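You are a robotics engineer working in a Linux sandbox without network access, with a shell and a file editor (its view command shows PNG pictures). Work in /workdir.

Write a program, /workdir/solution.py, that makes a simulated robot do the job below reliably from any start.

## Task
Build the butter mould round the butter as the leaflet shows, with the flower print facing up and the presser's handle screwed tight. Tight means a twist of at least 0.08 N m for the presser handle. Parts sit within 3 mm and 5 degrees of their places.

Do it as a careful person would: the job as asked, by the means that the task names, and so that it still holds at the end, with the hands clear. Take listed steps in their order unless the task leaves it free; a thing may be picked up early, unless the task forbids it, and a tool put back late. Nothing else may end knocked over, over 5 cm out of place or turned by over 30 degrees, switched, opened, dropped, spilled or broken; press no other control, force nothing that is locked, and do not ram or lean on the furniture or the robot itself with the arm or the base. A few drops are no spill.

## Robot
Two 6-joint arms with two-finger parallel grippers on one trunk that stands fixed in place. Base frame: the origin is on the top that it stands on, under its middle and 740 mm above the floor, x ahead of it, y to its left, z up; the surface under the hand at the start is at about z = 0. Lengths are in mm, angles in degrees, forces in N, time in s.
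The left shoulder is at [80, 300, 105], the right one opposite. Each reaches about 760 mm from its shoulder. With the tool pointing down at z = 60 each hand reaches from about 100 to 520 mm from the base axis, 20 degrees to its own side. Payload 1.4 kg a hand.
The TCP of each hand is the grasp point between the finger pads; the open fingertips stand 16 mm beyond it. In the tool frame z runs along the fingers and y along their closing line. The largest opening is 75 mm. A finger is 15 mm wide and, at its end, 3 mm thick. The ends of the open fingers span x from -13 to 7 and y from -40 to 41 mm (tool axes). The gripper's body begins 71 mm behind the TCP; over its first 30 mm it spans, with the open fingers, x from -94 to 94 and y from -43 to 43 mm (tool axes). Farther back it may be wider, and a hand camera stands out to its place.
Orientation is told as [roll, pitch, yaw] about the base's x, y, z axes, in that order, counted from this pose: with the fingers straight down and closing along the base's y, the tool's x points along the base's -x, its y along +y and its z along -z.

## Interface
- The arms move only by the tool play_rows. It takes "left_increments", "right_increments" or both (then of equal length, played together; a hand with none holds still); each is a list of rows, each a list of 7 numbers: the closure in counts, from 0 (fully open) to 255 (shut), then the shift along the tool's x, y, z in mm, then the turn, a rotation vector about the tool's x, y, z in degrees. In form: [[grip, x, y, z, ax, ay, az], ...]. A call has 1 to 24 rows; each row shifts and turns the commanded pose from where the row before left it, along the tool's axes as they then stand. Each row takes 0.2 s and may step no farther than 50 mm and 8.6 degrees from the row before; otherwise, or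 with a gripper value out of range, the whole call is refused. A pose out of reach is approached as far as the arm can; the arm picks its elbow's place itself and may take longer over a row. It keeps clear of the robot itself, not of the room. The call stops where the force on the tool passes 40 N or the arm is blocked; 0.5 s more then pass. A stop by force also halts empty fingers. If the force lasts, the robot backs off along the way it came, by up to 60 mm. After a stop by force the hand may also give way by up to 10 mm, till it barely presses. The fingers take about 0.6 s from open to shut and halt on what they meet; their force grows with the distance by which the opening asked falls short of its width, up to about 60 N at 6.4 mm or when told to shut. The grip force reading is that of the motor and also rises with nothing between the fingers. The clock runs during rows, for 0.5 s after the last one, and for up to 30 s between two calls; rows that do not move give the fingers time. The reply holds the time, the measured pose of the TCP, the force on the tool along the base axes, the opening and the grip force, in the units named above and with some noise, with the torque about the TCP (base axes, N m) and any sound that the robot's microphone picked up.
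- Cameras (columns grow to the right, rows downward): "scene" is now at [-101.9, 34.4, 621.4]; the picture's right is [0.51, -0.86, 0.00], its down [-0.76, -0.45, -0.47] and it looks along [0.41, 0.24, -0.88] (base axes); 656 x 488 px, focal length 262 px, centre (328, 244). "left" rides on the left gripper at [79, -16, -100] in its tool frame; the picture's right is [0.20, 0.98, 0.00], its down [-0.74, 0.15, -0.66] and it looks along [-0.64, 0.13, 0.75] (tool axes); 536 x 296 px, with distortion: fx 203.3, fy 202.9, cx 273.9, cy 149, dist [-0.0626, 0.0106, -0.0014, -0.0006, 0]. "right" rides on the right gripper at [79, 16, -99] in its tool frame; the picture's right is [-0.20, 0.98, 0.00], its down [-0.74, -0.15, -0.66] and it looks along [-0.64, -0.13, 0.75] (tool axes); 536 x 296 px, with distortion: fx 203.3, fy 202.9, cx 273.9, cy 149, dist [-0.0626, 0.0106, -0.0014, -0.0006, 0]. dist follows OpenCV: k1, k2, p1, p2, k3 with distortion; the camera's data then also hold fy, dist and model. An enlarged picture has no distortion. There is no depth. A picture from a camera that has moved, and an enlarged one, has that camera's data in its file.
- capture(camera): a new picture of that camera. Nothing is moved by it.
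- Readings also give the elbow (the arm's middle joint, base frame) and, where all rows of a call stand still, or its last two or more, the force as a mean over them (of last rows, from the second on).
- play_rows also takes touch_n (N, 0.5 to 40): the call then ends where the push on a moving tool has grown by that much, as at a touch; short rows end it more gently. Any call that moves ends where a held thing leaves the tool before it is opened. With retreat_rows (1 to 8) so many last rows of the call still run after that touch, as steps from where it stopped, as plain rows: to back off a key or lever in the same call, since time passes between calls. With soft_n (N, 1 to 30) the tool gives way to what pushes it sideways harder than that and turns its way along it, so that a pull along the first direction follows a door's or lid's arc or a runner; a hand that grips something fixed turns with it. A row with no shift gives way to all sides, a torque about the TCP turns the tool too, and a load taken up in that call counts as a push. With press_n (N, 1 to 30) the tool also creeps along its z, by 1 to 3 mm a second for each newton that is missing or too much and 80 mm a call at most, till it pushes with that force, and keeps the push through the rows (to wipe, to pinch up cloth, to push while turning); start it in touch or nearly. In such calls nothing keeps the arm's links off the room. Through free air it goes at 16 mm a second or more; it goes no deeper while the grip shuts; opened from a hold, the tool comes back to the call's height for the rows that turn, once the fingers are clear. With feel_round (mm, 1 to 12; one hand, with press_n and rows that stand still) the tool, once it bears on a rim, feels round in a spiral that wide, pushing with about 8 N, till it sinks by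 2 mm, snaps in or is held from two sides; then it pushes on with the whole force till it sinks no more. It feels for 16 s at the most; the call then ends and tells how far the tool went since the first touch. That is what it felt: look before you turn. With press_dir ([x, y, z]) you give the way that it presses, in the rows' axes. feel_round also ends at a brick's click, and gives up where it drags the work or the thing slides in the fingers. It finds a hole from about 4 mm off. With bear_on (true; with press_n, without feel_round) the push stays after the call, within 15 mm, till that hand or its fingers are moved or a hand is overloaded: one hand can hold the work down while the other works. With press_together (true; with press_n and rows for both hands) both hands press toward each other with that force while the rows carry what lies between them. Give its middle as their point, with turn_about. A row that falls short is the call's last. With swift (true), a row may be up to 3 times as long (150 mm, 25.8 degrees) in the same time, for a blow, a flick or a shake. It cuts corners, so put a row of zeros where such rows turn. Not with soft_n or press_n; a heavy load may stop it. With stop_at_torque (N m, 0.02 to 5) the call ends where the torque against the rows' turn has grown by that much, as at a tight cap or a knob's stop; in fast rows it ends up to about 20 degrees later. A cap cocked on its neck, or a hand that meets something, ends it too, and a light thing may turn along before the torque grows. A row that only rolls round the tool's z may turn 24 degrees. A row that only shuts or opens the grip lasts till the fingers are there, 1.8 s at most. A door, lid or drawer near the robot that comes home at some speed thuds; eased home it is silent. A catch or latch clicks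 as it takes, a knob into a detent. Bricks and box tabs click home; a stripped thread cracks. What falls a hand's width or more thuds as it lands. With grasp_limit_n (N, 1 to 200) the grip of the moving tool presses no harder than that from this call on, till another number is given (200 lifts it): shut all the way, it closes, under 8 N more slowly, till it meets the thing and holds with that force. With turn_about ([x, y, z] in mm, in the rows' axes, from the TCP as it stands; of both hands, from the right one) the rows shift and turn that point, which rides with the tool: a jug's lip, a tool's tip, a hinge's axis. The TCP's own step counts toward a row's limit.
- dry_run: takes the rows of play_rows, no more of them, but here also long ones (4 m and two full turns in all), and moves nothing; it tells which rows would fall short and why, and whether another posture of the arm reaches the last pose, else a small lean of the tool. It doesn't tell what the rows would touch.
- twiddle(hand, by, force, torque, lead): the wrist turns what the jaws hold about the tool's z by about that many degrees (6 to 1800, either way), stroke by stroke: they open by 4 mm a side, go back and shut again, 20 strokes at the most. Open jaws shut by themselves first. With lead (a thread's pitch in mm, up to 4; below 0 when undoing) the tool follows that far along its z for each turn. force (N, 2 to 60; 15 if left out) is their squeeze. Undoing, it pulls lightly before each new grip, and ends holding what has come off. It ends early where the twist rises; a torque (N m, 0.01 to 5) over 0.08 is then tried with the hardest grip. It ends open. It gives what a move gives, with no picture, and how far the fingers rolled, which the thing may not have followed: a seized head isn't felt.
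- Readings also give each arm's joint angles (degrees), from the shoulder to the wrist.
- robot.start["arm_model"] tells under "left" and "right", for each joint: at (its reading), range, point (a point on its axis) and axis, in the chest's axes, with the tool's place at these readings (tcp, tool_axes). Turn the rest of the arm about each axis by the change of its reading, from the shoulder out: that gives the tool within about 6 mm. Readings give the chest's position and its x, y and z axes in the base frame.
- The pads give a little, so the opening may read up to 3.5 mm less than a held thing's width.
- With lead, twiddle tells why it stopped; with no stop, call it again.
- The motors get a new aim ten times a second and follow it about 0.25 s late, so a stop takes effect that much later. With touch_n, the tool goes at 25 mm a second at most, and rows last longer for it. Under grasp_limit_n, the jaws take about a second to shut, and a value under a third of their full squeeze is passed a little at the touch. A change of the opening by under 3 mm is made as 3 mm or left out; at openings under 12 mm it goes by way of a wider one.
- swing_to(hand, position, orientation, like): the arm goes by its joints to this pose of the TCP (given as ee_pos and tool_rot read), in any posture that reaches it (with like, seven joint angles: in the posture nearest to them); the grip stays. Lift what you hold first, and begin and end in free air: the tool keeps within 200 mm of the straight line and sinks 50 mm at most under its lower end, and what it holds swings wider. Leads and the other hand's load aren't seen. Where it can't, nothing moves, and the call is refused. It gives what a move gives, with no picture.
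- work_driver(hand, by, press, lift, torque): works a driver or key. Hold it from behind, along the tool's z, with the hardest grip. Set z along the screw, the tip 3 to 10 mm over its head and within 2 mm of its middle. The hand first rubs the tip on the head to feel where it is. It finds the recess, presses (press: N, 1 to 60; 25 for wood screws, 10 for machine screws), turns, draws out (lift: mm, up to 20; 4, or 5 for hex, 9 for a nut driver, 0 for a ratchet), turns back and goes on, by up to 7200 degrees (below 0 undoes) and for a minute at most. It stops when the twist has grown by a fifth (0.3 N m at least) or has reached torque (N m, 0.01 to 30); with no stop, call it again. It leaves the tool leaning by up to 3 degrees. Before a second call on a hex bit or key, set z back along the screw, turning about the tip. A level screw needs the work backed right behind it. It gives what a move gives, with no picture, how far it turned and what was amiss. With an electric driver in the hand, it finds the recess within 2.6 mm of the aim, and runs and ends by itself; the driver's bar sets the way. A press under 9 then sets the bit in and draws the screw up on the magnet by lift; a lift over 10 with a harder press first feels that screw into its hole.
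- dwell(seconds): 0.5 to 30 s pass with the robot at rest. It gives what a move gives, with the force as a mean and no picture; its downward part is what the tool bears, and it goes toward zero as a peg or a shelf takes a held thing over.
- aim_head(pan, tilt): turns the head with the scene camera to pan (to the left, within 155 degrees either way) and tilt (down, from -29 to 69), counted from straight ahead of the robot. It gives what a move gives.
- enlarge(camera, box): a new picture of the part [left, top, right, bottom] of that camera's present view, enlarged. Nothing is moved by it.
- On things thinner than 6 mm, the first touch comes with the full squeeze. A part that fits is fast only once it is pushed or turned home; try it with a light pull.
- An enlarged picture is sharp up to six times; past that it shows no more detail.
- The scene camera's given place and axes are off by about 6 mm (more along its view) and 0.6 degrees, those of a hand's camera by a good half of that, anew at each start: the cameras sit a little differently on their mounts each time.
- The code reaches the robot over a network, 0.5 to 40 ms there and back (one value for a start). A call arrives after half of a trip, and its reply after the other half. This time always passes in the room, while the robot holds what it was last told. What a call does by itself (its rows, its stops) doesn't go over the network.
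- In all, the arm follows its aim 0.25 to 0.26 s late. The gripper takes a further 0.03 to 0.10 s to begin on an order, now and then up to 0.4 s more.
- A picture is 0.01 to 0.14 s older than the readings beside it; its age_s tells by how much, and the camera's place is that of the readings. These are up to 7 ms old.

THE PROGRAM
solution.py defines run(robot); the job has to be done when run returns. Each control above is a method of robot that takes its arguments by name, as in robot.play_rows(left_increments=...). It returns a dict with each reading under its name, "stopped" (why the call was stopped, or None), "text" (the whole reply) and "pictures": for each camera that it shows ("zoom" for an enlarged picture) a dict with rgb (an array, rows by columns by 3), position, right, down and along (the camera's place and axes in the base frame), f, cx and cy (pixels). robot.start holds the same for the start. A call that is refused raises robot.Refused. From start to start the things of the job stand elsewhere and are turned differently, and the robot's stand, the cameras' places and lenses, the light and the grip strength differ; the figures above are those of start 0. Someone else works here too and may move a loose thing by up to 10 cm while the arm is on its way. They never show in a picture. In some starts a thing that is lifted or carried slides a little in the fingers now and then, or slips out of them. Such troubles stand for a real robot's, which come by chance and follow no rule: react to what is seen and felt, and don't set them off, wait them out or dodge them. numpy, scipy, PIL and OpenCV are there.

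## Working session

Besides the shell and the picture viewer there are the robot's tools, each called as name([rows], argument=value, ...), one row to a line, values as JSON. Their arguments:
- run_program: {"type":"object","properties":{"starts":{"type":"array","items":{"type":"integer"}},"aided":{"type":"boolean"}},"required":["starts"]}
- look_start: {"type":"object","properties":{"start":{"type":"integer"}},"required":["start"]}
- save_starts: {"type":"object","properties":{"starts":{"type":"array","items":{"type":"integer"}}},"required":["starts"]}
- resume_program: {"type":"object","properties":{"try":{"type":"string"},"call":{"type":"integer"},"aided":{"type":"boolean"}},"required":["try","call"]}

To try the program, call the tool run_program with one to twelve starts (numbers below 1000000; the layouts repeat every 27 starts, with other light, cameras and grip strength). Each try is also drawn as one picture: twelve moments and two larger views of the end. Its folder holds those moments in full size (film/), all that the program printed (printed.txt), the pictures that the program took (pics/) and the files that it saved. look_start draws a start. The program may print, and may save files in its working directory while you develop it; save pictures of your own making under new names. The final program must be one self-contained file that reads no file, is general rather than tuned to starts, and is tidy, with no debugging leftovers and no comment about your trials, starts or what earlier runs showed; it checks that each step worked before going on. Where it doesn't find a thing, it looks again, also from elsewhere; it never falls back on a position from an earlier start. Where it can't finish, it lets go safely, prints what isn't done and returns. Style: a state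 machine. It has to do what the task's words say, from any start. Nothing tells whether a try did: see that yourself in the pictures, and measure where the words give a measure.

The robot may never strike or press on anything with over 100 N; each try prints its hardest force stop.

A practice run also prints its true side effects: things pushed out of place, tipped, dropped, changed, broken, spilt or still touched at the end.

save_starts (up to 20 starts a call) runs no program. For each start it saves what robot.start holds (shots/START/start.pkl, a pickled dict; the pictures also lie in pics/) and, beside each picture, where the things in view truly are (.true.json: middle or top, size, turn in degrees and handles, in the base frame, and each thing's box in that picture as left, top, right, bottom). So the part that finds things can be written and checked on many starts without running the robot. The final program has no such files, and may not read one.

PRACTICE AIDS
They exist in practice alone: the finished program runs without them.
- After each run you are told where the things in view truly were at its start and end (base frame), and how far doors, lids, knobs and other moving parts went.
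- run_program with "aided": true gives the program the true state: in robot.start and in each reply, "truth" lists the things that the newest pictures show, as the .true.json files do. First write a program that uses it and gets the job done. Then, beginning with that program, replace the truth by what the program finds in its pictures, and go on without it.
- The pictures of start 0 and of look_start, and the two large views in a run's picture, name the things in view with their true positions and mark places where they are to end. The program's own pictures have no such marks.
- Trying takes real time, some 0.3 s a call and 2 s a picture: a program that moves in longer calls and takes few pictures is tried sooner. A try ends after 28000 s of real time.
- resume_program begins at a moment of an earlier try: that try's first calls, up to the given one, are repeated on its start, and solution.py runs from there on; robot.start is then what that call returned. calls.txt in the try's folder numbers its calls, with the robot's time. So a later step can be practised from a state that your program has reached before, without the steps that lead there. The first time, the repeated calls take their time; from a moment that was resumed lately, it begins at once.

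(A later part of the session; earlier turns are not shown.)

run_program(starts=[3], aided=true)

```text
start 3: the program ran to its end; ended at 1 s after 8 calls; force stops 0; side effects: none; picture: runs/003_start3/film.png
truly, at the start (base frame, mm): butter mould base middle [398.0, -45.0, 18.0], turned -11.0 degrees; flower print plate middle [119.0, -172.0, 6.0], turned 173.0 degrees; chilled butter block middle [194.0, 60.0, 24.0], turned 63.0 degrees; grooved side board middle [461.0, 156.0, 46.0], turned -114.0 degrees; end board middle [358.0, 150.0, 42.0], turned -24.0 degrees; clamping yoke middle [418.0, 333.0, 21.0], turned -71.0 degrees; grooved side board middle [419.0, 175.0, 46.0], turned -114.0 degrees; end board middle [396.0, 236.0, 42.0], turned -24.0 degrees; presser plate middle [160.0, -415.0, 15.0], turned 62.0 degrees; presser handle middle [348.0, -429.0, 17.0], turned -117.0 degrees; butter saucer middle [333.0, -264.0, 6.0], turned -91.0 degrees; board rack middle [419.0, 175.0, 11.0], turned -114.0 degrees; cream crock middle [606.0, 449.0, 97.0], turned -91.0 degrees; milk setting bowl middle [573.0, -500.0, 42.0], turned -91.0 degrees; leaflet middle [655.0, -58.0, 133.0], turned -92.0 degrees
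truly, at the end (base frame, mm): butter mould base middle [398.0, -45.0, 18.0], turned -11.0 degrees; flower print plate middle [119.0, -172.0, 6.0], turned 173.0 degrees; chilled butter block middle [194.0, 60.0, 24.0], turned 63.0 degrees; grooved side board middle [461.0, 156.0, 46.0], turned -114.0 degrees; end board middle [358.0, 150.0, 42.0], turned -24.0 degrees; clamping yoke middle [418.0, 333.0, 21.0], turned -71.0 degrees; grooved side board middle [419.0, 175.0, 46.0], turned -114.0 degrees; end board middle [396.0, 236.0, 42.0], turned -24.0 degrees; presser plate middle [160.0, -415.0, 15.0], turned 62.0 degrees; presser handle middle [348.0, -429.0, 17.0], turned -117.0 degrees; butter saucer middle [333.0, -264.0, 6.0], turned -91.0 degrees; board rack middle [419.0, 175.0, 11.0], turned -114.0 degrees; cream crock middle [606.0, 449.0, 97.0], turned -91.0 degrees; milk setting bowl middle [573.0, -500.0, 42.0], turned -91.0 degrees; leaflet middle [655.0, -58.0, 133.0], turned -92.0 degrees
 0.0374, -0.5304]), 'along': array([ 0.5299, -0.0234, -0.8477]), 'f': 1443.1, 'cx': 293.8, 'cy': 409.9, 'age_s': 0.042}
plate (488, 656, 3) {'position': array([-88.1,  -3.2, 626. ]), 'right': array([-0.0442, -0.999 ,  0.    ]), 'down': array([-0.8469,  0.0374, -0.5304]), 'along': array([ 0.5299, -0.0234, -0.8477]), 'f': 2061.5, 'cx': -173.9, 'cy': -216.1, 'age_s': 0.032}
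[{'name': 'butter mould base', 'centre': [398.0, -45.0, 18.0], 'size': [260.0, 140.0, 35.0], 'yaw': -11.0, 'tilt': 0, 'foot_top_z': [0.0, 35.0]}, {'name': 'flower print plate', 'centre': [119.0, -172.0, 6.0], 'size': [108.0, 50.0, 12.0], 'yaw': 173.0, 'tilt': 0, 'foot_top_z': [0.0, 12.0]}, {'name': 'chilled butter block', 'centre': [194.0, 60.0, 24.0], 'size': [104.0, 47.0, 48.0], 'yaw': 63.0, 'tilt': 0, 'foot_top_z': [0.0, 48.0]}, {'name': 'grooved side board', 'centre': [461.0, 156.0, 46.0], 'size': [200.0, 12.0, 76.0], 'yaw': -114.0, 'tilt': 0, 'foot_top_z': [8.0, 84.0]}, {'name': 'end board', 'centre': [358.0, 150.0, 42.0], 'size': [11.0, 58.0, 68.0], 'yaw': -24.0, 'tilt': 0, 'foot_top_z': [8.0, 76.0]}, {'name': 'clamping yoke', 'centre': [418.0, 333.0, 21.0], 'size': [14.0, 102.0, 42.0], 'yaw': -71.0, 'tilt': 0, 'foot_top_z': [0.0, 42.0]}, {'name': 'grooved side board', 'centre': [419.0, 175.0, 46.0], 'size': [200.0, 12.0, 76.0], 'yaw': -114.0, 'tilt': 0, 'foot_top_z': [8.0, 84.0]}, {'name': 'end board', 'centre': [396.0, 236.0, 42.0], 'size': [11.0, 58.0, 68.0], 'yaw': -24.0, 'tilt': 0, 'foot_top_z': [8.0, 76.0]}, {'name': 'presser plate', 'centre': [160.0, -415.0, 15.0], 'size': [108.0, 50.0, 29.0], 'yaw': 62.0, 'tilt': 0, 'foot_top_z': [0.0, 29.0]}, {'name': 'presser handle', 'centre': [348.0, -429.0, 17.0], 'size': [36.0, 35.0, 51.0], 'yaw': -117.0, 'tilt': 82, 'foot_top_z': [-4.0, 38.0]}, {'name': 'butter saucer', 'centre': [333.0, -264.0, 6.0], 'size': [150.0, 90.0, 12.0], 'yaw': -91.0, 'tilt': 0, 'foot_top_z': [0.0, 12.0]}, {'name': 'board rack', 'centre': [419.0, 175.0, 11.0], 'size': [180.0, 132.0, 22.0], 'yaw': -114.0, 'tilt': 0, 'foot_top_z': [0.0, 22.0]}, {'name': 'cream crock', 'centre': [606.0, 449.0, 97.0], 'size': [220.0, 214.0, 193.0], 'yaw': -91.0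, 'tilt': 0, 'foot_top_z': [0.0, 193.0]}, {'name': 'milk setting bowl', 'centre': [573.0, -500.0, 42.0], 'size': [304.0, 296.0, 85.0], 'yaw': -91.0, 'tilt': 0, 'foot_top_z': [0.0, 85.0]}, {'name': 'leaflet', 'centre': [655.0, -58.0, 133.0], 'size': [420.0, 193.0, 265.0], 'yaw': -92.0, 'tilt': 0, 'foot_top_z': [0.0, 265.0]}]
```

```bash
cd /workdir; ls -R runs/003_start3 | head -50; cat runs/003_start3/printed.txt | head -10; cat runs/003_start3/calls.txt
```

```text
runs/003_start3:
base.png
calls.txt
film
film.png
leaf.png
leafa.png
leafb.png
leafc.png
leafd.png
pics
plate.png
printed.txt
rack.png
solution.py

runs/003_start3/film:
00_0s.png
01_0s.png
02_0s.png
03_0s.png
04_0s.png
05_0s.png
06_1s.png
07_1s.png
08_1s.png
09_1s.png
10_1s.png
11_1s.png

runs/003_start3/pics:
000_left.json
000_left.png
000_right.json
000_right.png
000_scene.json
000_scene.png
001_zoom.json
001_zoom.png
002_zoom.json
002_zoom.png
003_zoom.json
003_zoom.png
004_zoom.json
004_zoom.png
005_zoom.json
005_zoom.png
006_zoom.json
006_zoom.png
007_zoom.json
leaf (488, 656, 3) {'position': array([-88.1,  -3.2, 626. ]), 'right': array([-0.0442, -0.999 ,  0.    ]), 'down': array([-0.8469,  0.0374, -0.5304]), 'along': array([ 0.5299, -0.0234, -0.8477]), 'f': 1030.8, 'cx': 303.6, 'cy': 728.5, 'age_s': 0.032}
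leafa (488, 656, 3) {'position': array([-88.1,  -3.2, 626. ]), 'right': array([-0.0442, -0.999 ,  0.    ]), 'down': array([-0.8469,  0.0374, -0.5304]), 'along': array([ 0.5299, -0.0234, -0.8477]), 'f': 2155.4, 'cx': 568.5, 'cy': 1421.2, 'age_s': 0.044}
leafb (488, 656, 3) {'position': array([-88.1,  -3.2, 626. ]), 'right': array([-0.0442, -0.999 ,  0.    ]), 'down': array([-0.8469,  0.0374, -0.5304]), 'along': array([ 0.5299, -0.0234, -0.8477]), 'f': 2155.4, 'cx': -51.0, 'cy': 1421.2, 'age_s': 0.024}
leafc (488, 656, 3) {'position': array([-88.1,  -3.2, 626. ]), 'right': array([-0.0442, -0.999 ,  0.    ]), 'down': array([-0.8469,  0.0374, -0.5304]), 'along': array([ 0.5299, -0.0234, -0.8477]), 'f': 1803.8, 'cx': 498.8, 'cy': 939.4, 'age_s': 0.037}
leafd (488, 656, 3) {'position': array([-88.1,  -3.2, 626. ]), 'right': array([-0.0442, -0.999 ,  0.    ]), 'down': array([-0.8469,  0.0374, -0.5304]), 'along': array([ 0.5299, -0.0234, -0.8477]), 'f': 1803.8, 'cx': 41.3, 'cy': 939.4, 'age_s': 0.016}
rack (488, 656, 3) {'position': array([-88.1,  -3.2, 626. ]), 'right': array([-0.0442, -0.999 ,  0.    ]), 'down': array([-0.8469,  0.0374, -0.5304]), 'along': array([ 0.5299, -0.0234, -0.8477]), 'f': 1603.4, 'cx': 750.9, 'cy': 509.7, 'age_s': 0.029}
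base (488, 656, 3) {'position': array([-88.1,  -3.2, 626. ]), 'right': array([-0.0442, -0.999 ,  0.    ]), 'down': array([-0.8469,  0.0374, -0.5304]), 'along': array([ 0.5299, -0.0234, -0.8477]), 'f': 1443.1, 'cx': 293.8, 'cy': 409.9, 'age_s': 0.042}
plate (488, 656, 3) {'position': array([-88.1,  -3.2, 626. ]), 'right': array([-0.0442, -0.999 ,  0.    ]), 'down': array([-0.8469,  0.0374, -0.5304]), 'along': array([ 0.5299, -0.0234, -0.8477]), 'f': 2061.5, 'cx': -173.9, 'cy': -216.1, 'age_s': 0.032}
[{'name': 'butter mould base', 'centre': [398.0, -45.0, 18.0], 'size': [260.0, 140.0, 35.0], 'yaw': -11.0, 'tilt': 0, 'foot_top_z': [0.0, 35.0]}, {'name': 'flower print plate', 'centre': [119.0, -172.0, 6.0], 'size': [108.0, 50.0, 12.0], 'yaw': 173.0, 'tilt': 0, 'foot_top_z': [0.0, 12.0]}, {'name': 'chilled butter block', 'centre': [194.0, 60.0, 24.0], 'size': [104.0, 47.0, 48.0], 'yaw': 63.0, 'tilt': 0, 'foot_top_z': [0.0, 48.0]}, {'name': 'grooved side board', 'centre': [461.0, 156.0, 46.0], 'size': [200.0, 12.0, 76.0], 'yaw': -114.0, 'tilt': 0, 'foot_top_z': [8.0, 84.0]}, {'name': 'end board', 'centre': [358.0, 150.0, 42.0], 'size': [11.0, 58.0, 68.0], 'yaw': -24.0, 'tilt': 0, 'foot_top_z': [8.0, 76.0]}, {'name': 'clamping yoke', 'centre': [418.0, 333.0, 21.0], 'size': [14.0, 102.0, 42.0], 'yaw': -71.0, 'tilt': 0, 'foot_top_z': [0.0, 42.0]}, {'name': 'grooved side board', 'centre': [419.0, 175.0, 46.0], 'size': [200.0, 12.0, 76.0], 'yaw': -114.0, 'tilt': 0, 'foot_top_z': [8.0, 84.0]}, {'name': 'end board', 'centre': [396.0, 236.0, 42.0], 'size': [11.0, 58.0, 68.0], 'yaw': -24.0, 'tilt': 0, 'foot_top_z': [8.0, 76.0]}, {'name': 'presser plate', 'centre': [160.0, -415.0, 15.0], 'size': [108.0, 50.0, 29.0], 'yaw': 62.0, 'tilt': 0, 'foot_top_z': [0.0, 29.0]}, {'name': 'presser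 handle', 'centre': [348.0, -429.0, 17.0], 'size': [36.0, 35.0, 51.0], 'yaw': -117.0, 'tilt': 82, 'foot_top_z': [-4.0, 38.0]}, {'name': 'butter saucer', 'centre': [333.0, -264.0, 6.0], 'size': [150.0, 90.0, 12.0], 'yaw': -91.0, 'tilt': 0, 'foot_top_z': [0.0, 12.0]}, {'name': 'board rack', 'centre': [419.0, 175.0, 11.0], 'size': [180.0, 132.0, 22.0], 'yaw': -114.0, 'tilt': 0, 'foot_top_z': [0.0, 22.0]}, {'name': 'cream crock', 'centre': [606.0, 449.0, 97.0], 'size': [220.0, 214.0, 193.0], 'yaw': -91.0, 'tilt': 0, 'foot_top_z': [0.0, 193.0]}, {'name': 'milk setting bowl', 'centre': [573.0, -500.0, 42.0], 'size': [304.0, 296.0, 85.0], 'yaw': -91.0, 'tilt': 0, 'foot_top_z': [0.0, 85.0]}, {'name': 'leaflet', 'centre': [655.0, -58.0, 133.0], 'size': [420.0, 193.0, 265.0], 'yaw': -92.0, 'tilt': 0, 'foot_top_z': [0.0, 265.0]}]
1 0.0 s enlarge
2 0.3 s enlarge
3 0.5 s enlarge
4 0.7 s enlarge
5 0.8 s enlarge
6 1.0 s enlarge
7 1.2 s enlarge
8 1.4 s enlarge
```

View /workdir/runs/003_start3/film.png

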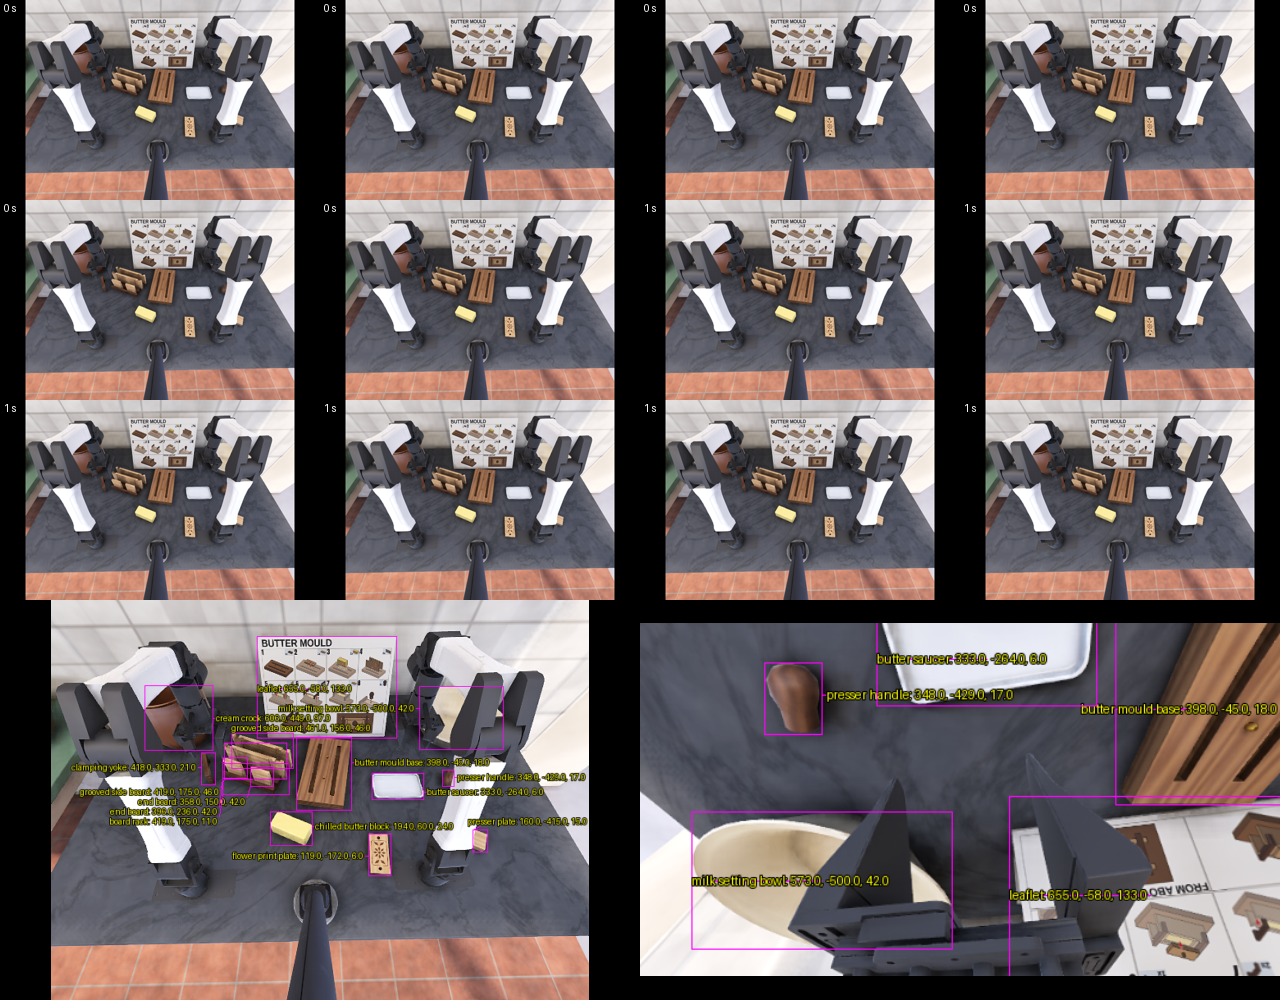

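```bash
cd /workdir; cat > mont.py <<'E'
import sys
from PIL import Image
out,cols=sys.argv[1],int(sys.argv[2]); fs=sys.argv[3:]
ims=[Image.open(f).convert('RGB') for f in fs]
w=max(i.width for i in ims);h=max(i.height for i in ims)
W=Image.new('RGB',(w*cols,h*((len(ims)+cols-1)//cols)))
for k,i in enumerate(ims): W.paste(i,(w*(k%cols),h*(k//cols)))
W.save(out)
E
d=runs/003_start3; python3 mont.py tmp/a.png 2 $d/leafa.png $d/leafb.png $d/leafc.png $d/leafd.png;  python3 mont.py tmp/b.png 2 $d/leaf.png $d/rack.png $d/base.png $d/plate.png
```

```text
(no output)
```

View /workdir/tmp/a.png

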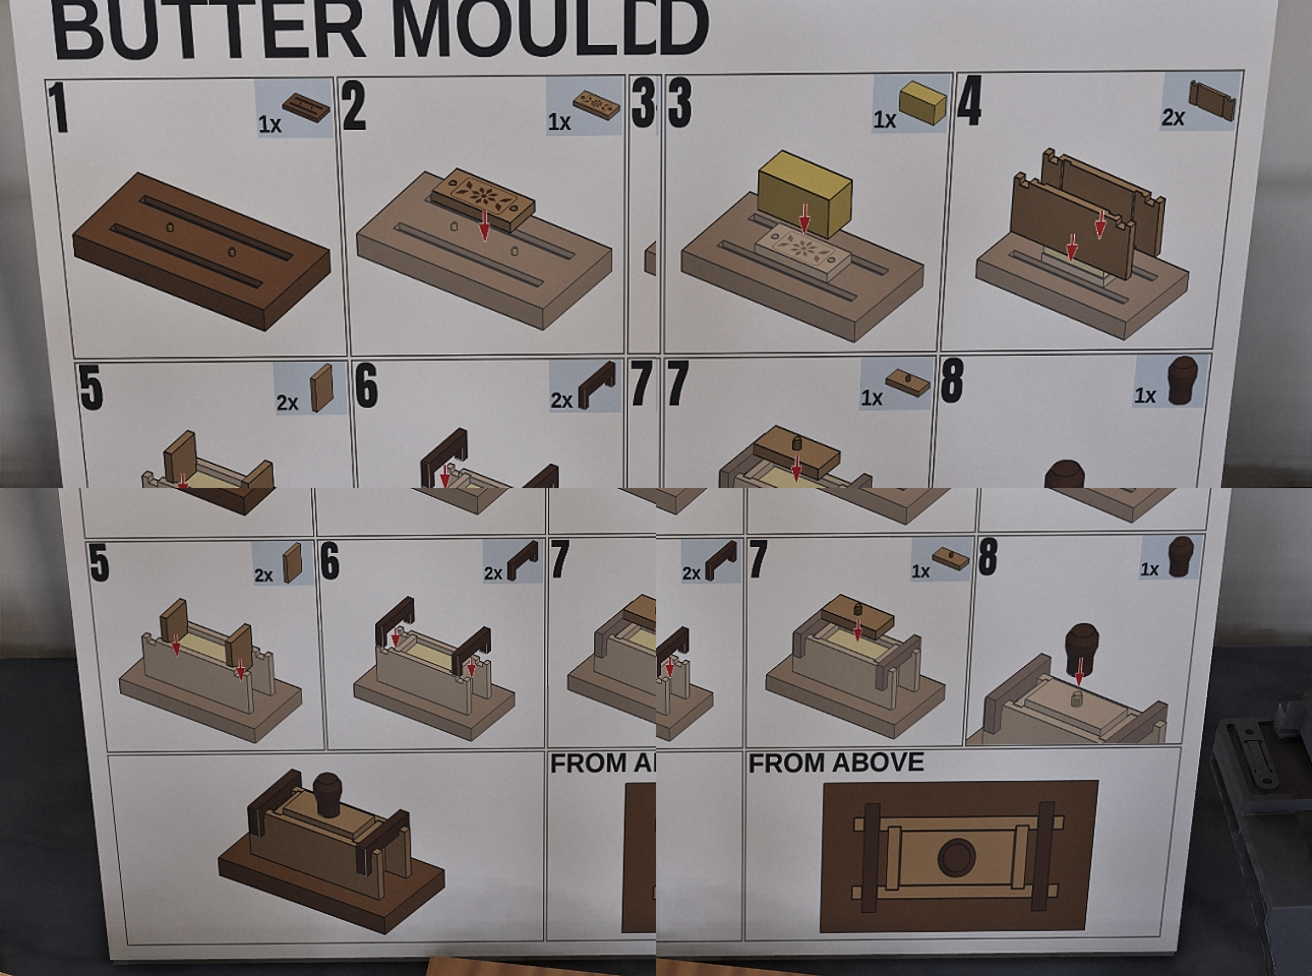

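View /workdir/tmp/b.png

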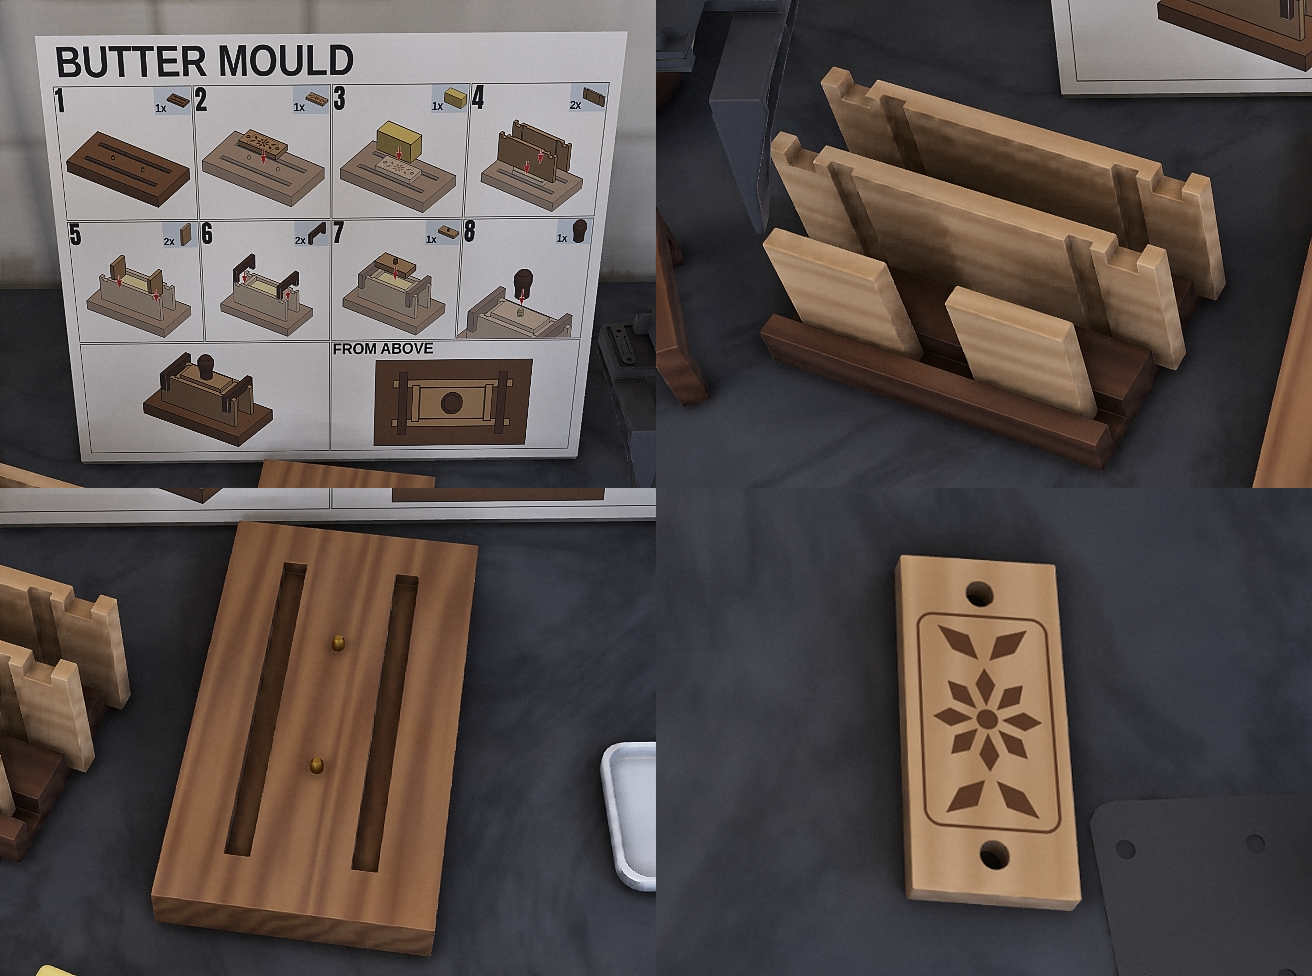

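look_start(start=4)

```text
time_s: 0.0
left_ee_pos: [394.3, 294.9, 113.6]
left_tool_rot: [-0.4, 1.5, -0.1]
left_force: [-0.3, 0.6, 0.4]
left_torque: [0.01, -0.02, 0.0]
left_opening: 74.9
left_finger_force: 0.0
left_joint angles: [0.6, 25.2, 0.0, 76.5, 79.8, 89.6, 0.5]
left_elbow: [193.0, 299.0, 344.0]
right_ee_pos: [396.9, -295.2, 118.1]
right_tool_rot: [0.5, 1.8, 0.2]
right_force: [0.1, 0.3, -0.9]
right_torque: [-0.03, 0.01, 0.0]
right_opening: 74.9
right_finger_force: 0.2
right_joint angles: [0.5, 26.3, 0.0, 74.1, 81.5, 89.5, 0.3]
right_elbow: [196.9, -298.8, 342.1]
chest position: [0.1, -0.1, 105.0]
chest axes: [[1.0, 0.0, 0.0], [0.0, 1.0, 0.0], [0.0, 0.0, 1.0]]
head pan, tilt: [-2.4, 62.8]
pictures: runs/004_start4/pics/000_scene.png, runs/004_start4/pics/000_right.png, runs/004_start4/pics/000_left.png
```

View /workdir/tmp/m1.png

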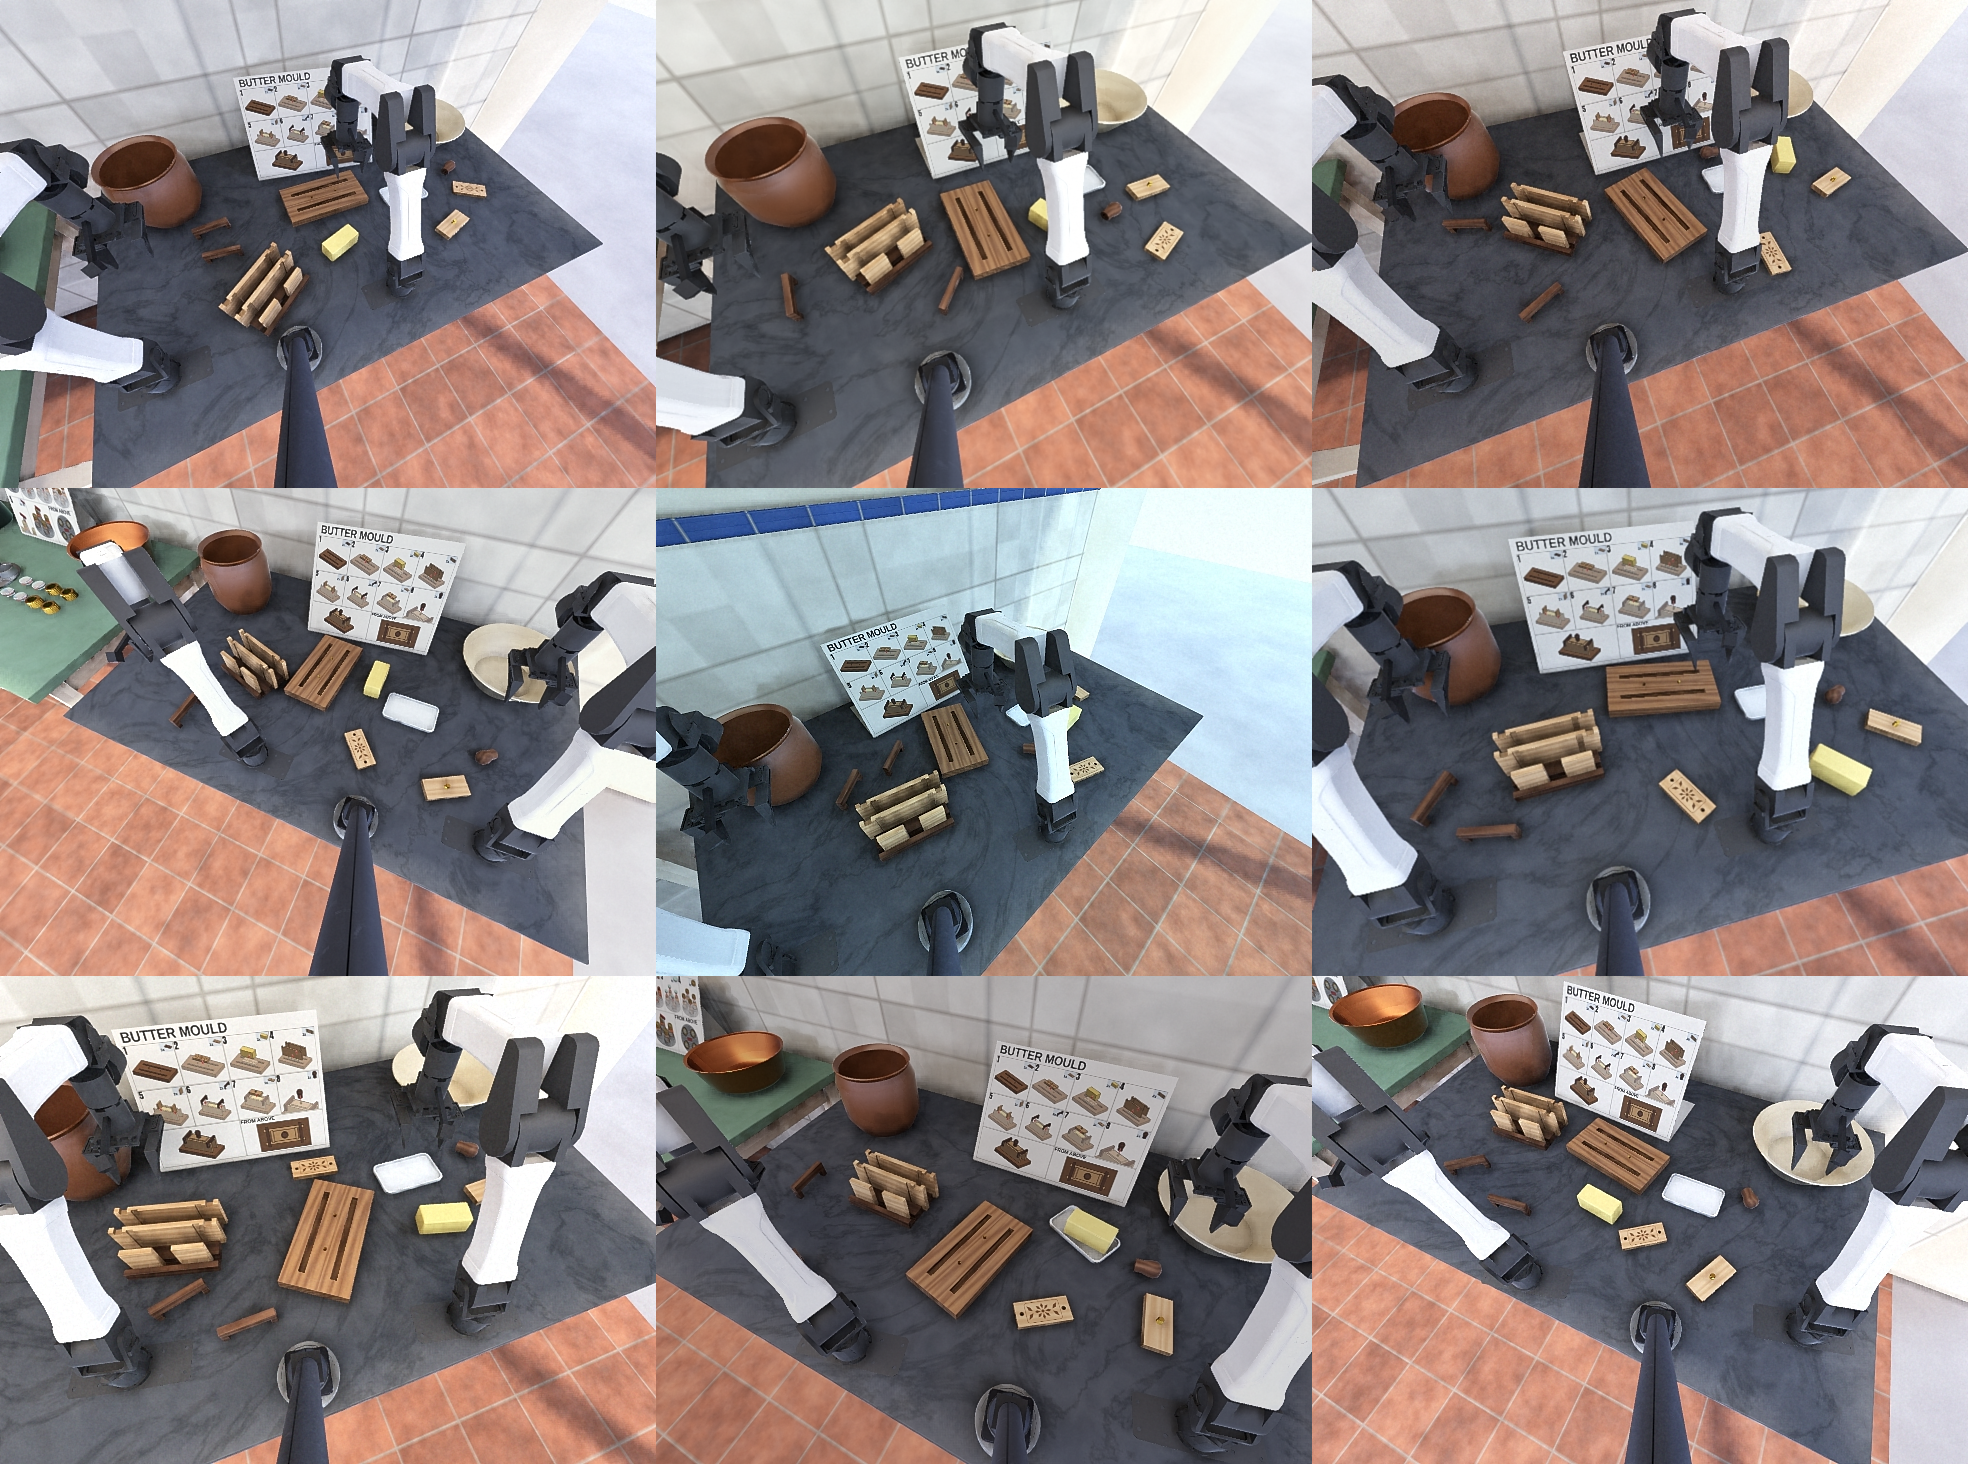

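View /workdir/tmp/m2.png

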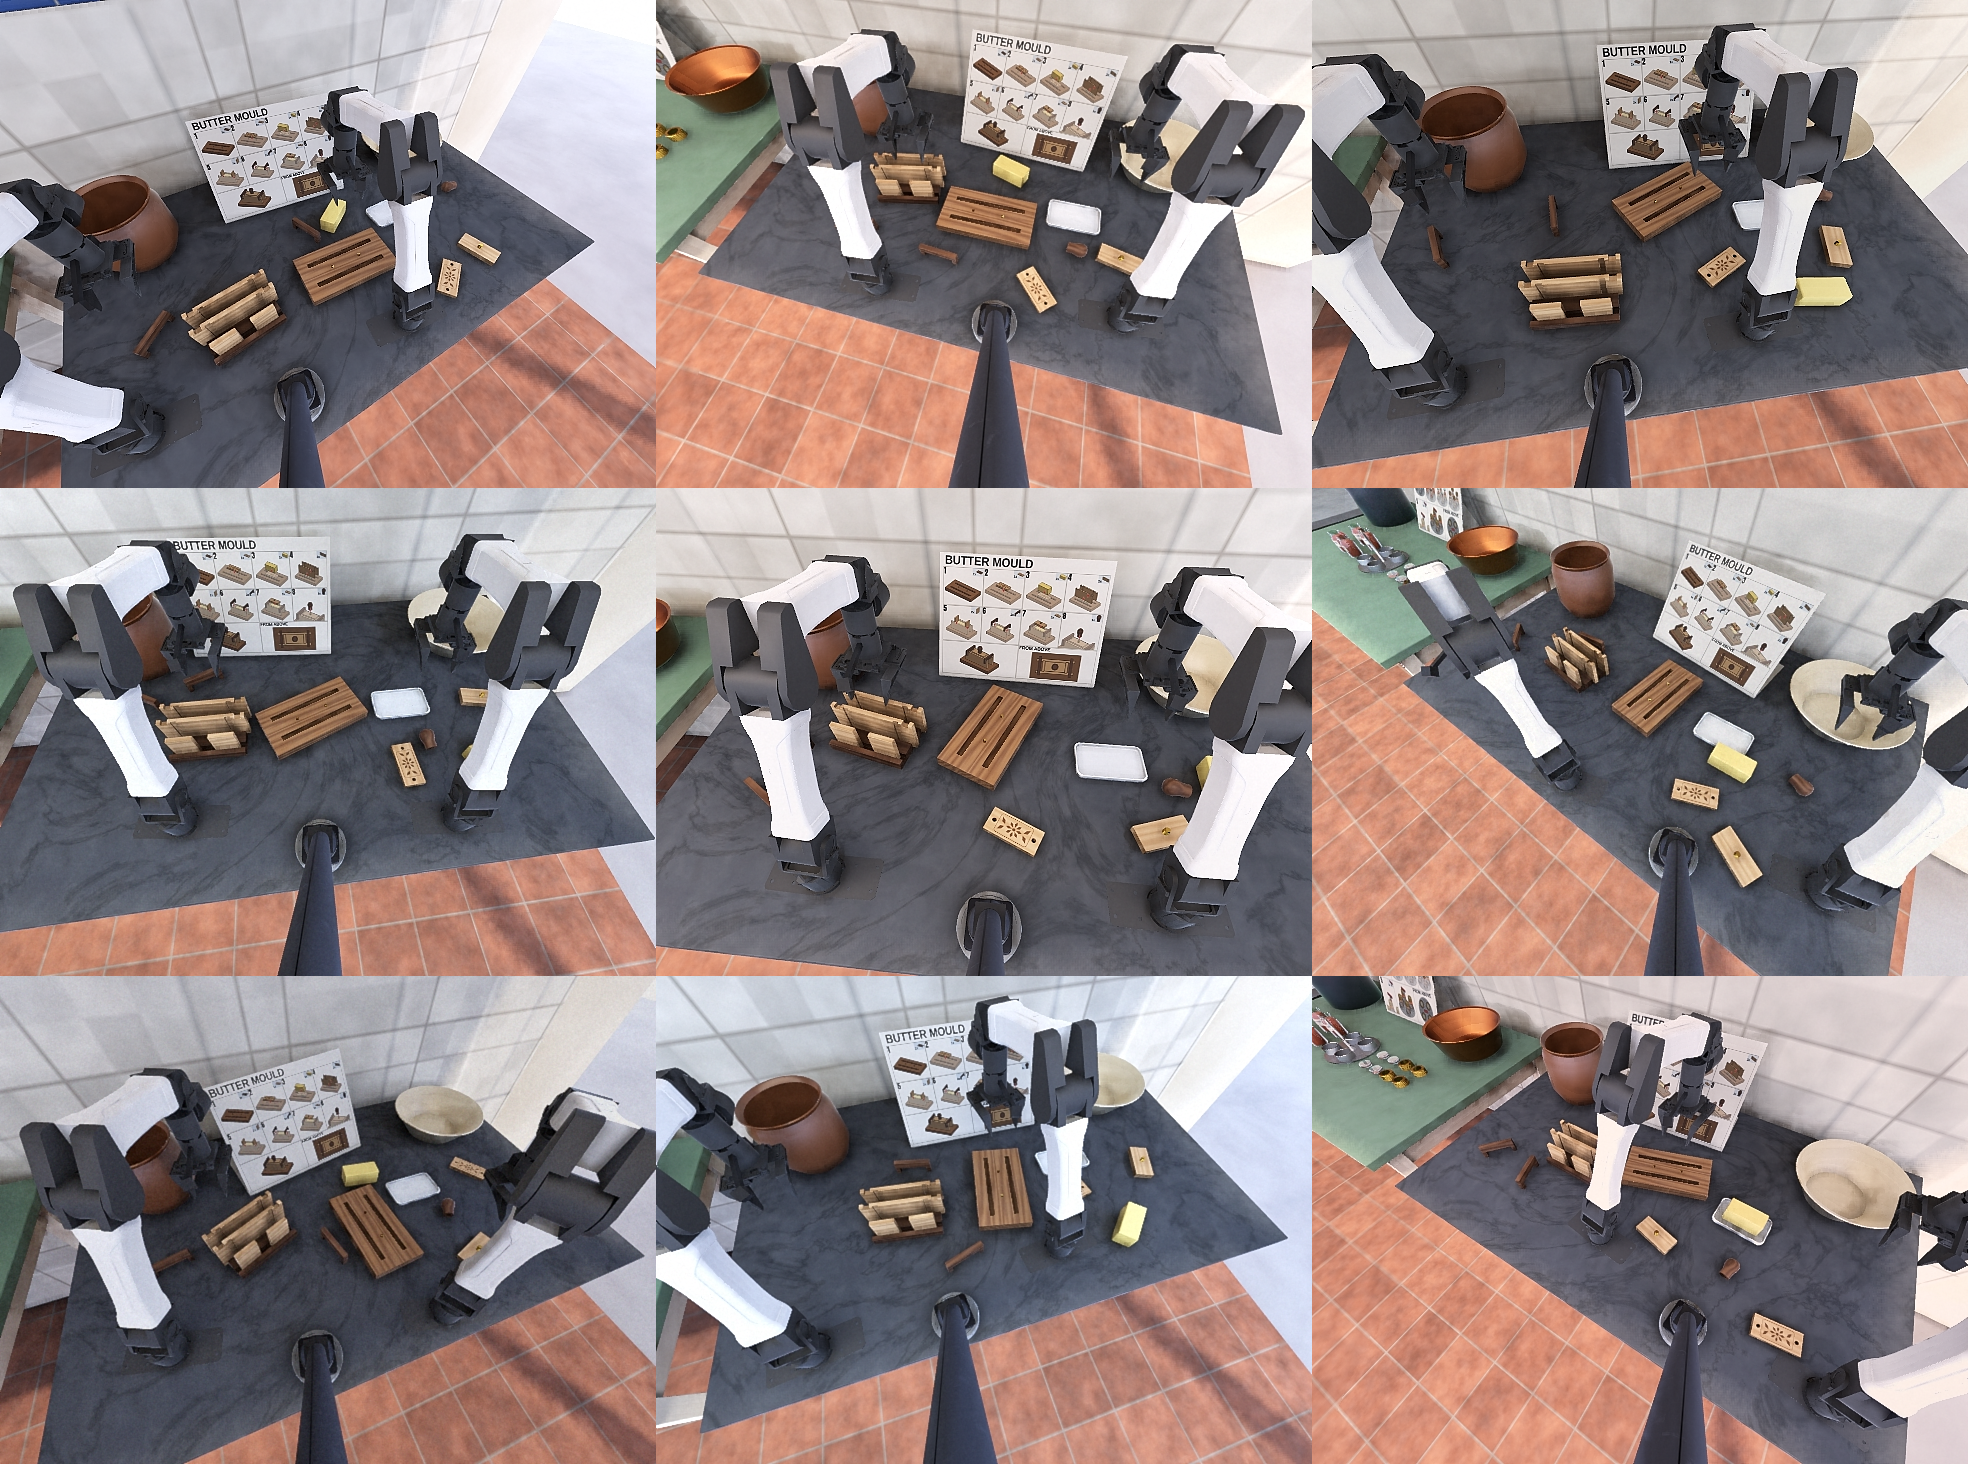

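```bash
cd /workdir
python3 - <<'E'
import pickle,numpy as np
np.set_printoptions(precision=2,suppress=True,linewidth=150)
for side in ['left','right']:
  rows=[]
  for i in range(27):
    s=pickle.load(open(f'shots/{i}/start.pkl','rb'))
    m=s['arm_model'][side]; P=np.array(m['point']);A=np.array(m['axis']);q=np.array(m['at'])
    R=np.array(m['tool_axes']).T; t=np.array(m['tcp'])
    # W: closest point between axes 5,6
    M=np.c_[A[5],-A[6]]; u=np.linalg.lstsq(M,P[6]-P[5],rcond=None)[0]
    W=P[5]+u[0]*A[5]; W2=P[6]+u[1]*A[6]
    y=A[1]; x=np.cross(y,[0,0,1]); 
    e=P[3]-P[1]; f=P[4]-P[3]; g=W-P[4]
    a1=np.degrees(np.arctan2(e@x,e[2])); a2=np.degrees(np.arctan2(f@x,f[2])); a3=np.degrees(np.arctan2(g@x,g[2]))
    h=np.degrees(np.arctan2(x[1],x[0]))
    cam=s['pictures'][side]; 
    Rc=np.c_[cam['right'],cam['down'],cam['along']]
    pc=R.T@(cam['position']-t-np.array(s['chest position']))
    rows.append([np.linalg.norm(W-W2),*(R.T@(t-W)),np.linalg.norm(e),np.linalg.norm(f),np.linalg.norm(g),(W-P[0])@y,(P[1]-P[0])@x,(P[1]-P[0])@y,a1-q[1],a2-a1+q[3],a3-a2-q[4],h+q[0]*(1 if side=='left' else -1),g@A[5],*pc,*(100*(R.T@Rc).T.ravel())])
    if i in(1,24): print(side,q,h,a1,a2,a3,A[5],A[6],R.T@A[6],R.T@A[5])
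  rows=np.array(rows); print(rows.mean(0));print(rows.std(0))
for i in range(0,27,3):
    s=pickle.load(open(f'shots/{i}/start.pkl','rb'))
    print([ (c,p['f'],p['cx'],p['cy'],p.get('fy'),p['rgb'].shape,p.get('dist')) for c,p in s['pictures'].items() if c!='right'])
E
```

```text
left [-56.55  23.23   0.    80.07  76.3   90.52 -56.1 ] 56.551470828113004 23.217217963152805 89.52313871434815 179.63714346879158 [0.55 0.83 0.01] [ 0.   -0.01  1.  ] [-0. -0. -1.] [-0.56  0.83 -0.  ]
left [11.84 25.12  0.   74.67 81.08 89.54 11.78] -11.847050625875488 25.097012119986353 86.04493502508898 -179.10922483485282 [ 0.98 -0.21 -0.02] [0.02 0.   1.  ] [ 0.  0. -1.] [-0.98 -0.2   0.  ]
[   0.04   44.      0.01  166.3   264.02  252.23   73.99   -0.01   20.01   -0.01   -0.    151.89 -252.91   -0.      0.     79.26  -17.25  -98.18
   20.32   97.92    0.01  -73.84   15.33  -65.67  -64.3    13.34   75.42]
[  0.02   0.04   0.04   0.05   0.03   0.04   0.04   0.03   0.02   0.02   0.01  19.27 157.78   0.     0.04   0.39   0.2    0.48   0.09   0.02   0.06
   0.06   0.08   0.07   0.07   0.06   0.06]
right [ 0.54 26.35  0.   73.84 81.72 89.51  0.72] 0.5442935316045925 26.35358360190607 86.4310740523118 -178.1242539394513 [-1.   -0.01  0.03] [-0.03  0.01 -1.  ] [ 0. -0.  1.] [ 1.   -0.01  0.  ]
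right [-43.71   5.15   0.   100.81  74.07  90.2  -43.47] -43.707528582871056 5.1479488561456925 92.2042092638882 179.99255535476934 [-0.72  0.69  0.  ] [-0. -0. -1.] [-0. -0.  1.] [ 0.73  0.69 -0.  ]
[   0.03   44.01    0.    166.3   264.04  252.24   74.01   -0.     20.      0.02   -0.    135.61 -332.9     0.      0.     78.48   16.72  -98.36
  -20.26   97.93   -0.    -73.85  -15.28  -65.67  -64.31  -13.3    75.41]
[ 0.03  0.04  0.04  0.04  0.02  0.05  0.04  0.03  0.    0.02  0.01 10.3  67.98  0.    0.04  0.25  0.16  0.23  0.09  0.02  0.07  0.06  0.09  0.07
  0.07  0.07  0.06]
[('scene', 262.2, 328.0, 244.0, None, (488, 656, 3), None), ('left', 203.3, 273.9, 149.0, 202.9, (296, 536, 3), array([-0.06,  0.01, -0.  , -0.  ,  0.  ]))]
[('scene', 295.7, 328.0, 244.0, None, (488, 656, 3), None), ('left', 203.3, 273.9, 149.0, 202.9, (296, 536, 3), array([-0.06,  0.01, -0.  , -0.  ,  0.  ]))]
[('scene', 279.2, 328.0, 244.0, None, (488, 656, 3), None), ('left', 203.3, 273.9, 149.0, 202.9, (296, 536, 3), array([-0.06,  0.01, -0.  , -0.  ,  0.  ]))]
[('scene', 245.2, 328.0, 244.0, None, (488, 656, 3), None), ('left', 203.3, 273.9, 149.0, 202.9, (296, 536, 3), array([-0.06,  0.01, -0.  , -0.  ,  0.  ]))]
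[('scene', 250.0, 328.0, 244.0, None, (488, 656, 3), None), ('left', 203.3, 273.9, 149.0, 202.9, (296, 536, 3), array([-0.06,  0.01, -0.  , -0.  ,  0.  ]))]
[('scene', 329.6, 328.0, 244.0, None, (488, 656, 3), None), ('left', 203.3, 273.9, 149.0, 202.9, (296, 536, 3), array([-0.06,  0.01, -0.  , -0.  ,  0.  ]))]
[('scene', 262.4, 328.0, 244.0, None, (488, 656, 3), None), ('left', 203.3, 273.9, 149.0, 202.9, (296, 536, 3), array([-0.06,  0.01, -0.  , -0.  ,  0.  ]))]
[('scene', 276.6, 328.0, 244.0, None, (488, 656, 3), None), ('left', 203.3, 273.9, 149.0, 202.9, (296, 536, 3), array([-0.06,  0.01, -0.  , -0.  ,  0.  ]))]
[('scene', 265.8, 328.0, 244.0, None, (488, 656, 3), None), ('left', 203.3, 273.9, 149.0, 202.9, (296, 536, 3), array([-0.06,  0.01, -0.  , -0.  ,  0.  ]))]
```

```bash
cd /workdir; cat > solution.py <<'E'
import numpy as np, time
def run(robot):
    log=open("log.txt","w")
    def P(*a): print(*a,file=log,flush=True)
    def show(tag,r):
        P(tag,r["time_s"],r["right_ee_pos"],r["right_tool_rot"],r["right_force"],r["right_joint angles"],r["right_opening"],r["stopped"])
    show("start",robot.start)
    t=time.time()
    r=robot.play_rows(right_increments=[[0,0,0,0,0,0,0]])
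    P(time.time()-t); P(r.keys()); P(r["pictures"].keys()); P(r["text"])
    for i in range(3): show("zero",robot.play_rows(right_increments=[[0,0,0,0,0,0,0]]))
    for ax,name in ((3,"z"),(1,"x"),(2,"y")):
        for d in [1]*8+[-1]*16+[1]*8:
            row=[0]*7; row[ax]=d
            show(f"{name}{d}",robot.play_rows(right_increments=[row]))
    for ax,name in ((4,"rx"),(5,"ry"),(6,"rz")):
        for d in [.5]*4+[-.5]*8+[.5]*4:
            row=[0]*7; row[ax]=d
            show(f"{name}{d}",robot.play_rows(right_increments=[row]))
    for d in (20,-20,20,-20):
        show(f"z{d}",robot.play_rows(right_increments=[[0,0,0,d,0,0,0]]))
        show("dwell",robot.dwell(seconds=2))
    P(time.time()-t)
    r=robot.dry_run(right_increments=[[0,0,0,-200,0,0,0]]); P(r)
    r=robot.dry_run(right_increments=[[0,0,0,20,0,0,0]]); P(r)
    t=time.time(); r=robot.capture(camera="right"); P(time.time()-t, r["text"], r.keys())
    t=time.time(); r=robot.enlarge(camera="right",box=[134,74,402,222]); P(time.time()-t, r["text"], r.keys(),{k:(v if k!='rgb' else v.shape) for k,v in r["pictures"]["zoom"].items()})
    t=time.time(); r=robot.enlarge(camera="right",box=[200,50,300,250]); P(time.time()-t, {k:(v if k!='rgb' else v.shape) for k,v in r["pictures"]["zoom"].items()})
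    t=time.time(); r=robot.aim_head(pan=-30,tilt=45); P(time.time()-t, r["text"], r["pictures"].keys())
E
```

```text
(no output)
```

run_program(starts=[3])

```text
start 3: the program ran to its end; ended at 121 s after 162 calls; force stops 0; side effects: none; picture: runs/005_start3/film.png
truly, at the start (base frame, mm): butter mould base middle [398.0, -45.0, 18.0], turned -11.0 degrees; flower print plate middle [119.0, -172.0, 6.0], turned 173.0 degrees; chilled butter block middle [194.0, 60.0, 24.0], turned 63.0 degrees; grooved side board middle [461.0, 156.0, 46.0], turned -114.0 degrees; end board middle [358.0, 150.0, 42.0], turned -24.0 degrees; clamping yoke middle [418.0, 333.0, 21.0], turned -71.0 degrees; grooved side board middle [419.0, 175.0, 46.0], turned -114.0 degrees; end board middle [396.0, 236.0, 42.0], turned -24.0 degrees; presser plate middle [160.0, -415.0, 15.0], turned 62.0 degrees; presser handle middle [348.0, -429.0, 17.0], turned -117.0 degrees; butter saucer middle [333.0, -264.0, 6.0], turned -91.0 degrees; board rack middle [419.0, 175.0, 11.0], turned -114.0 degrees; cream crock middle [606.0, 449.0, 97.0], turned -91.0 degrees; milk setting bowl middle [573.0, -500.0, 42.0], turned -91.0 degrees; leaflet middle [655.0, -58.0, 133.0], turned -92.0 degrees
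truly, at the end (base frame, mm): butter mould base middle [398.0, -45.0, 18.0], turned -11.0 degrees; flower print plate middle [119.0, -172.0, 6.0], turned 173.0 degrees; chilled butter block middle [194.0, 60.0, 24.0], turned 63.0 degrees; grooved side board middle [461.0, 156.0, 46.0], turned -114.0 degrees; end board middle [358.0, 150.0, 42.0], turned -24.0 degrees; clamping yoke middle [418.0, 333.0, 21.0], turned -71.0 degrees; grooved side board middle [419.0, 175.0, 46.0], turned -114.0 degrees; end board middle [396.0, 236.0, 42.0], turned -24.0 degrees; presser plate middle [160.0, -415.0, 15.0], turned 62.0 degrees; presser handle middle [348.0, -429.0, 17.0], turned -117.0 degrees; butter saucer middle [333.0, -264.0, 6.0], turned -91.0 degrees; board rack middle [419.0, 175.0, 11.0], turned -114.0 degrees; cream crock middle [606.0, 449.0, 97.0], turned -91.0 degrees; milk setting bowl middle [573.0, -500.0, 42.0], turned -91.0 degrees; leaflet middle [655.0, -58.0, 133.0], turned -92.0 degrees
```

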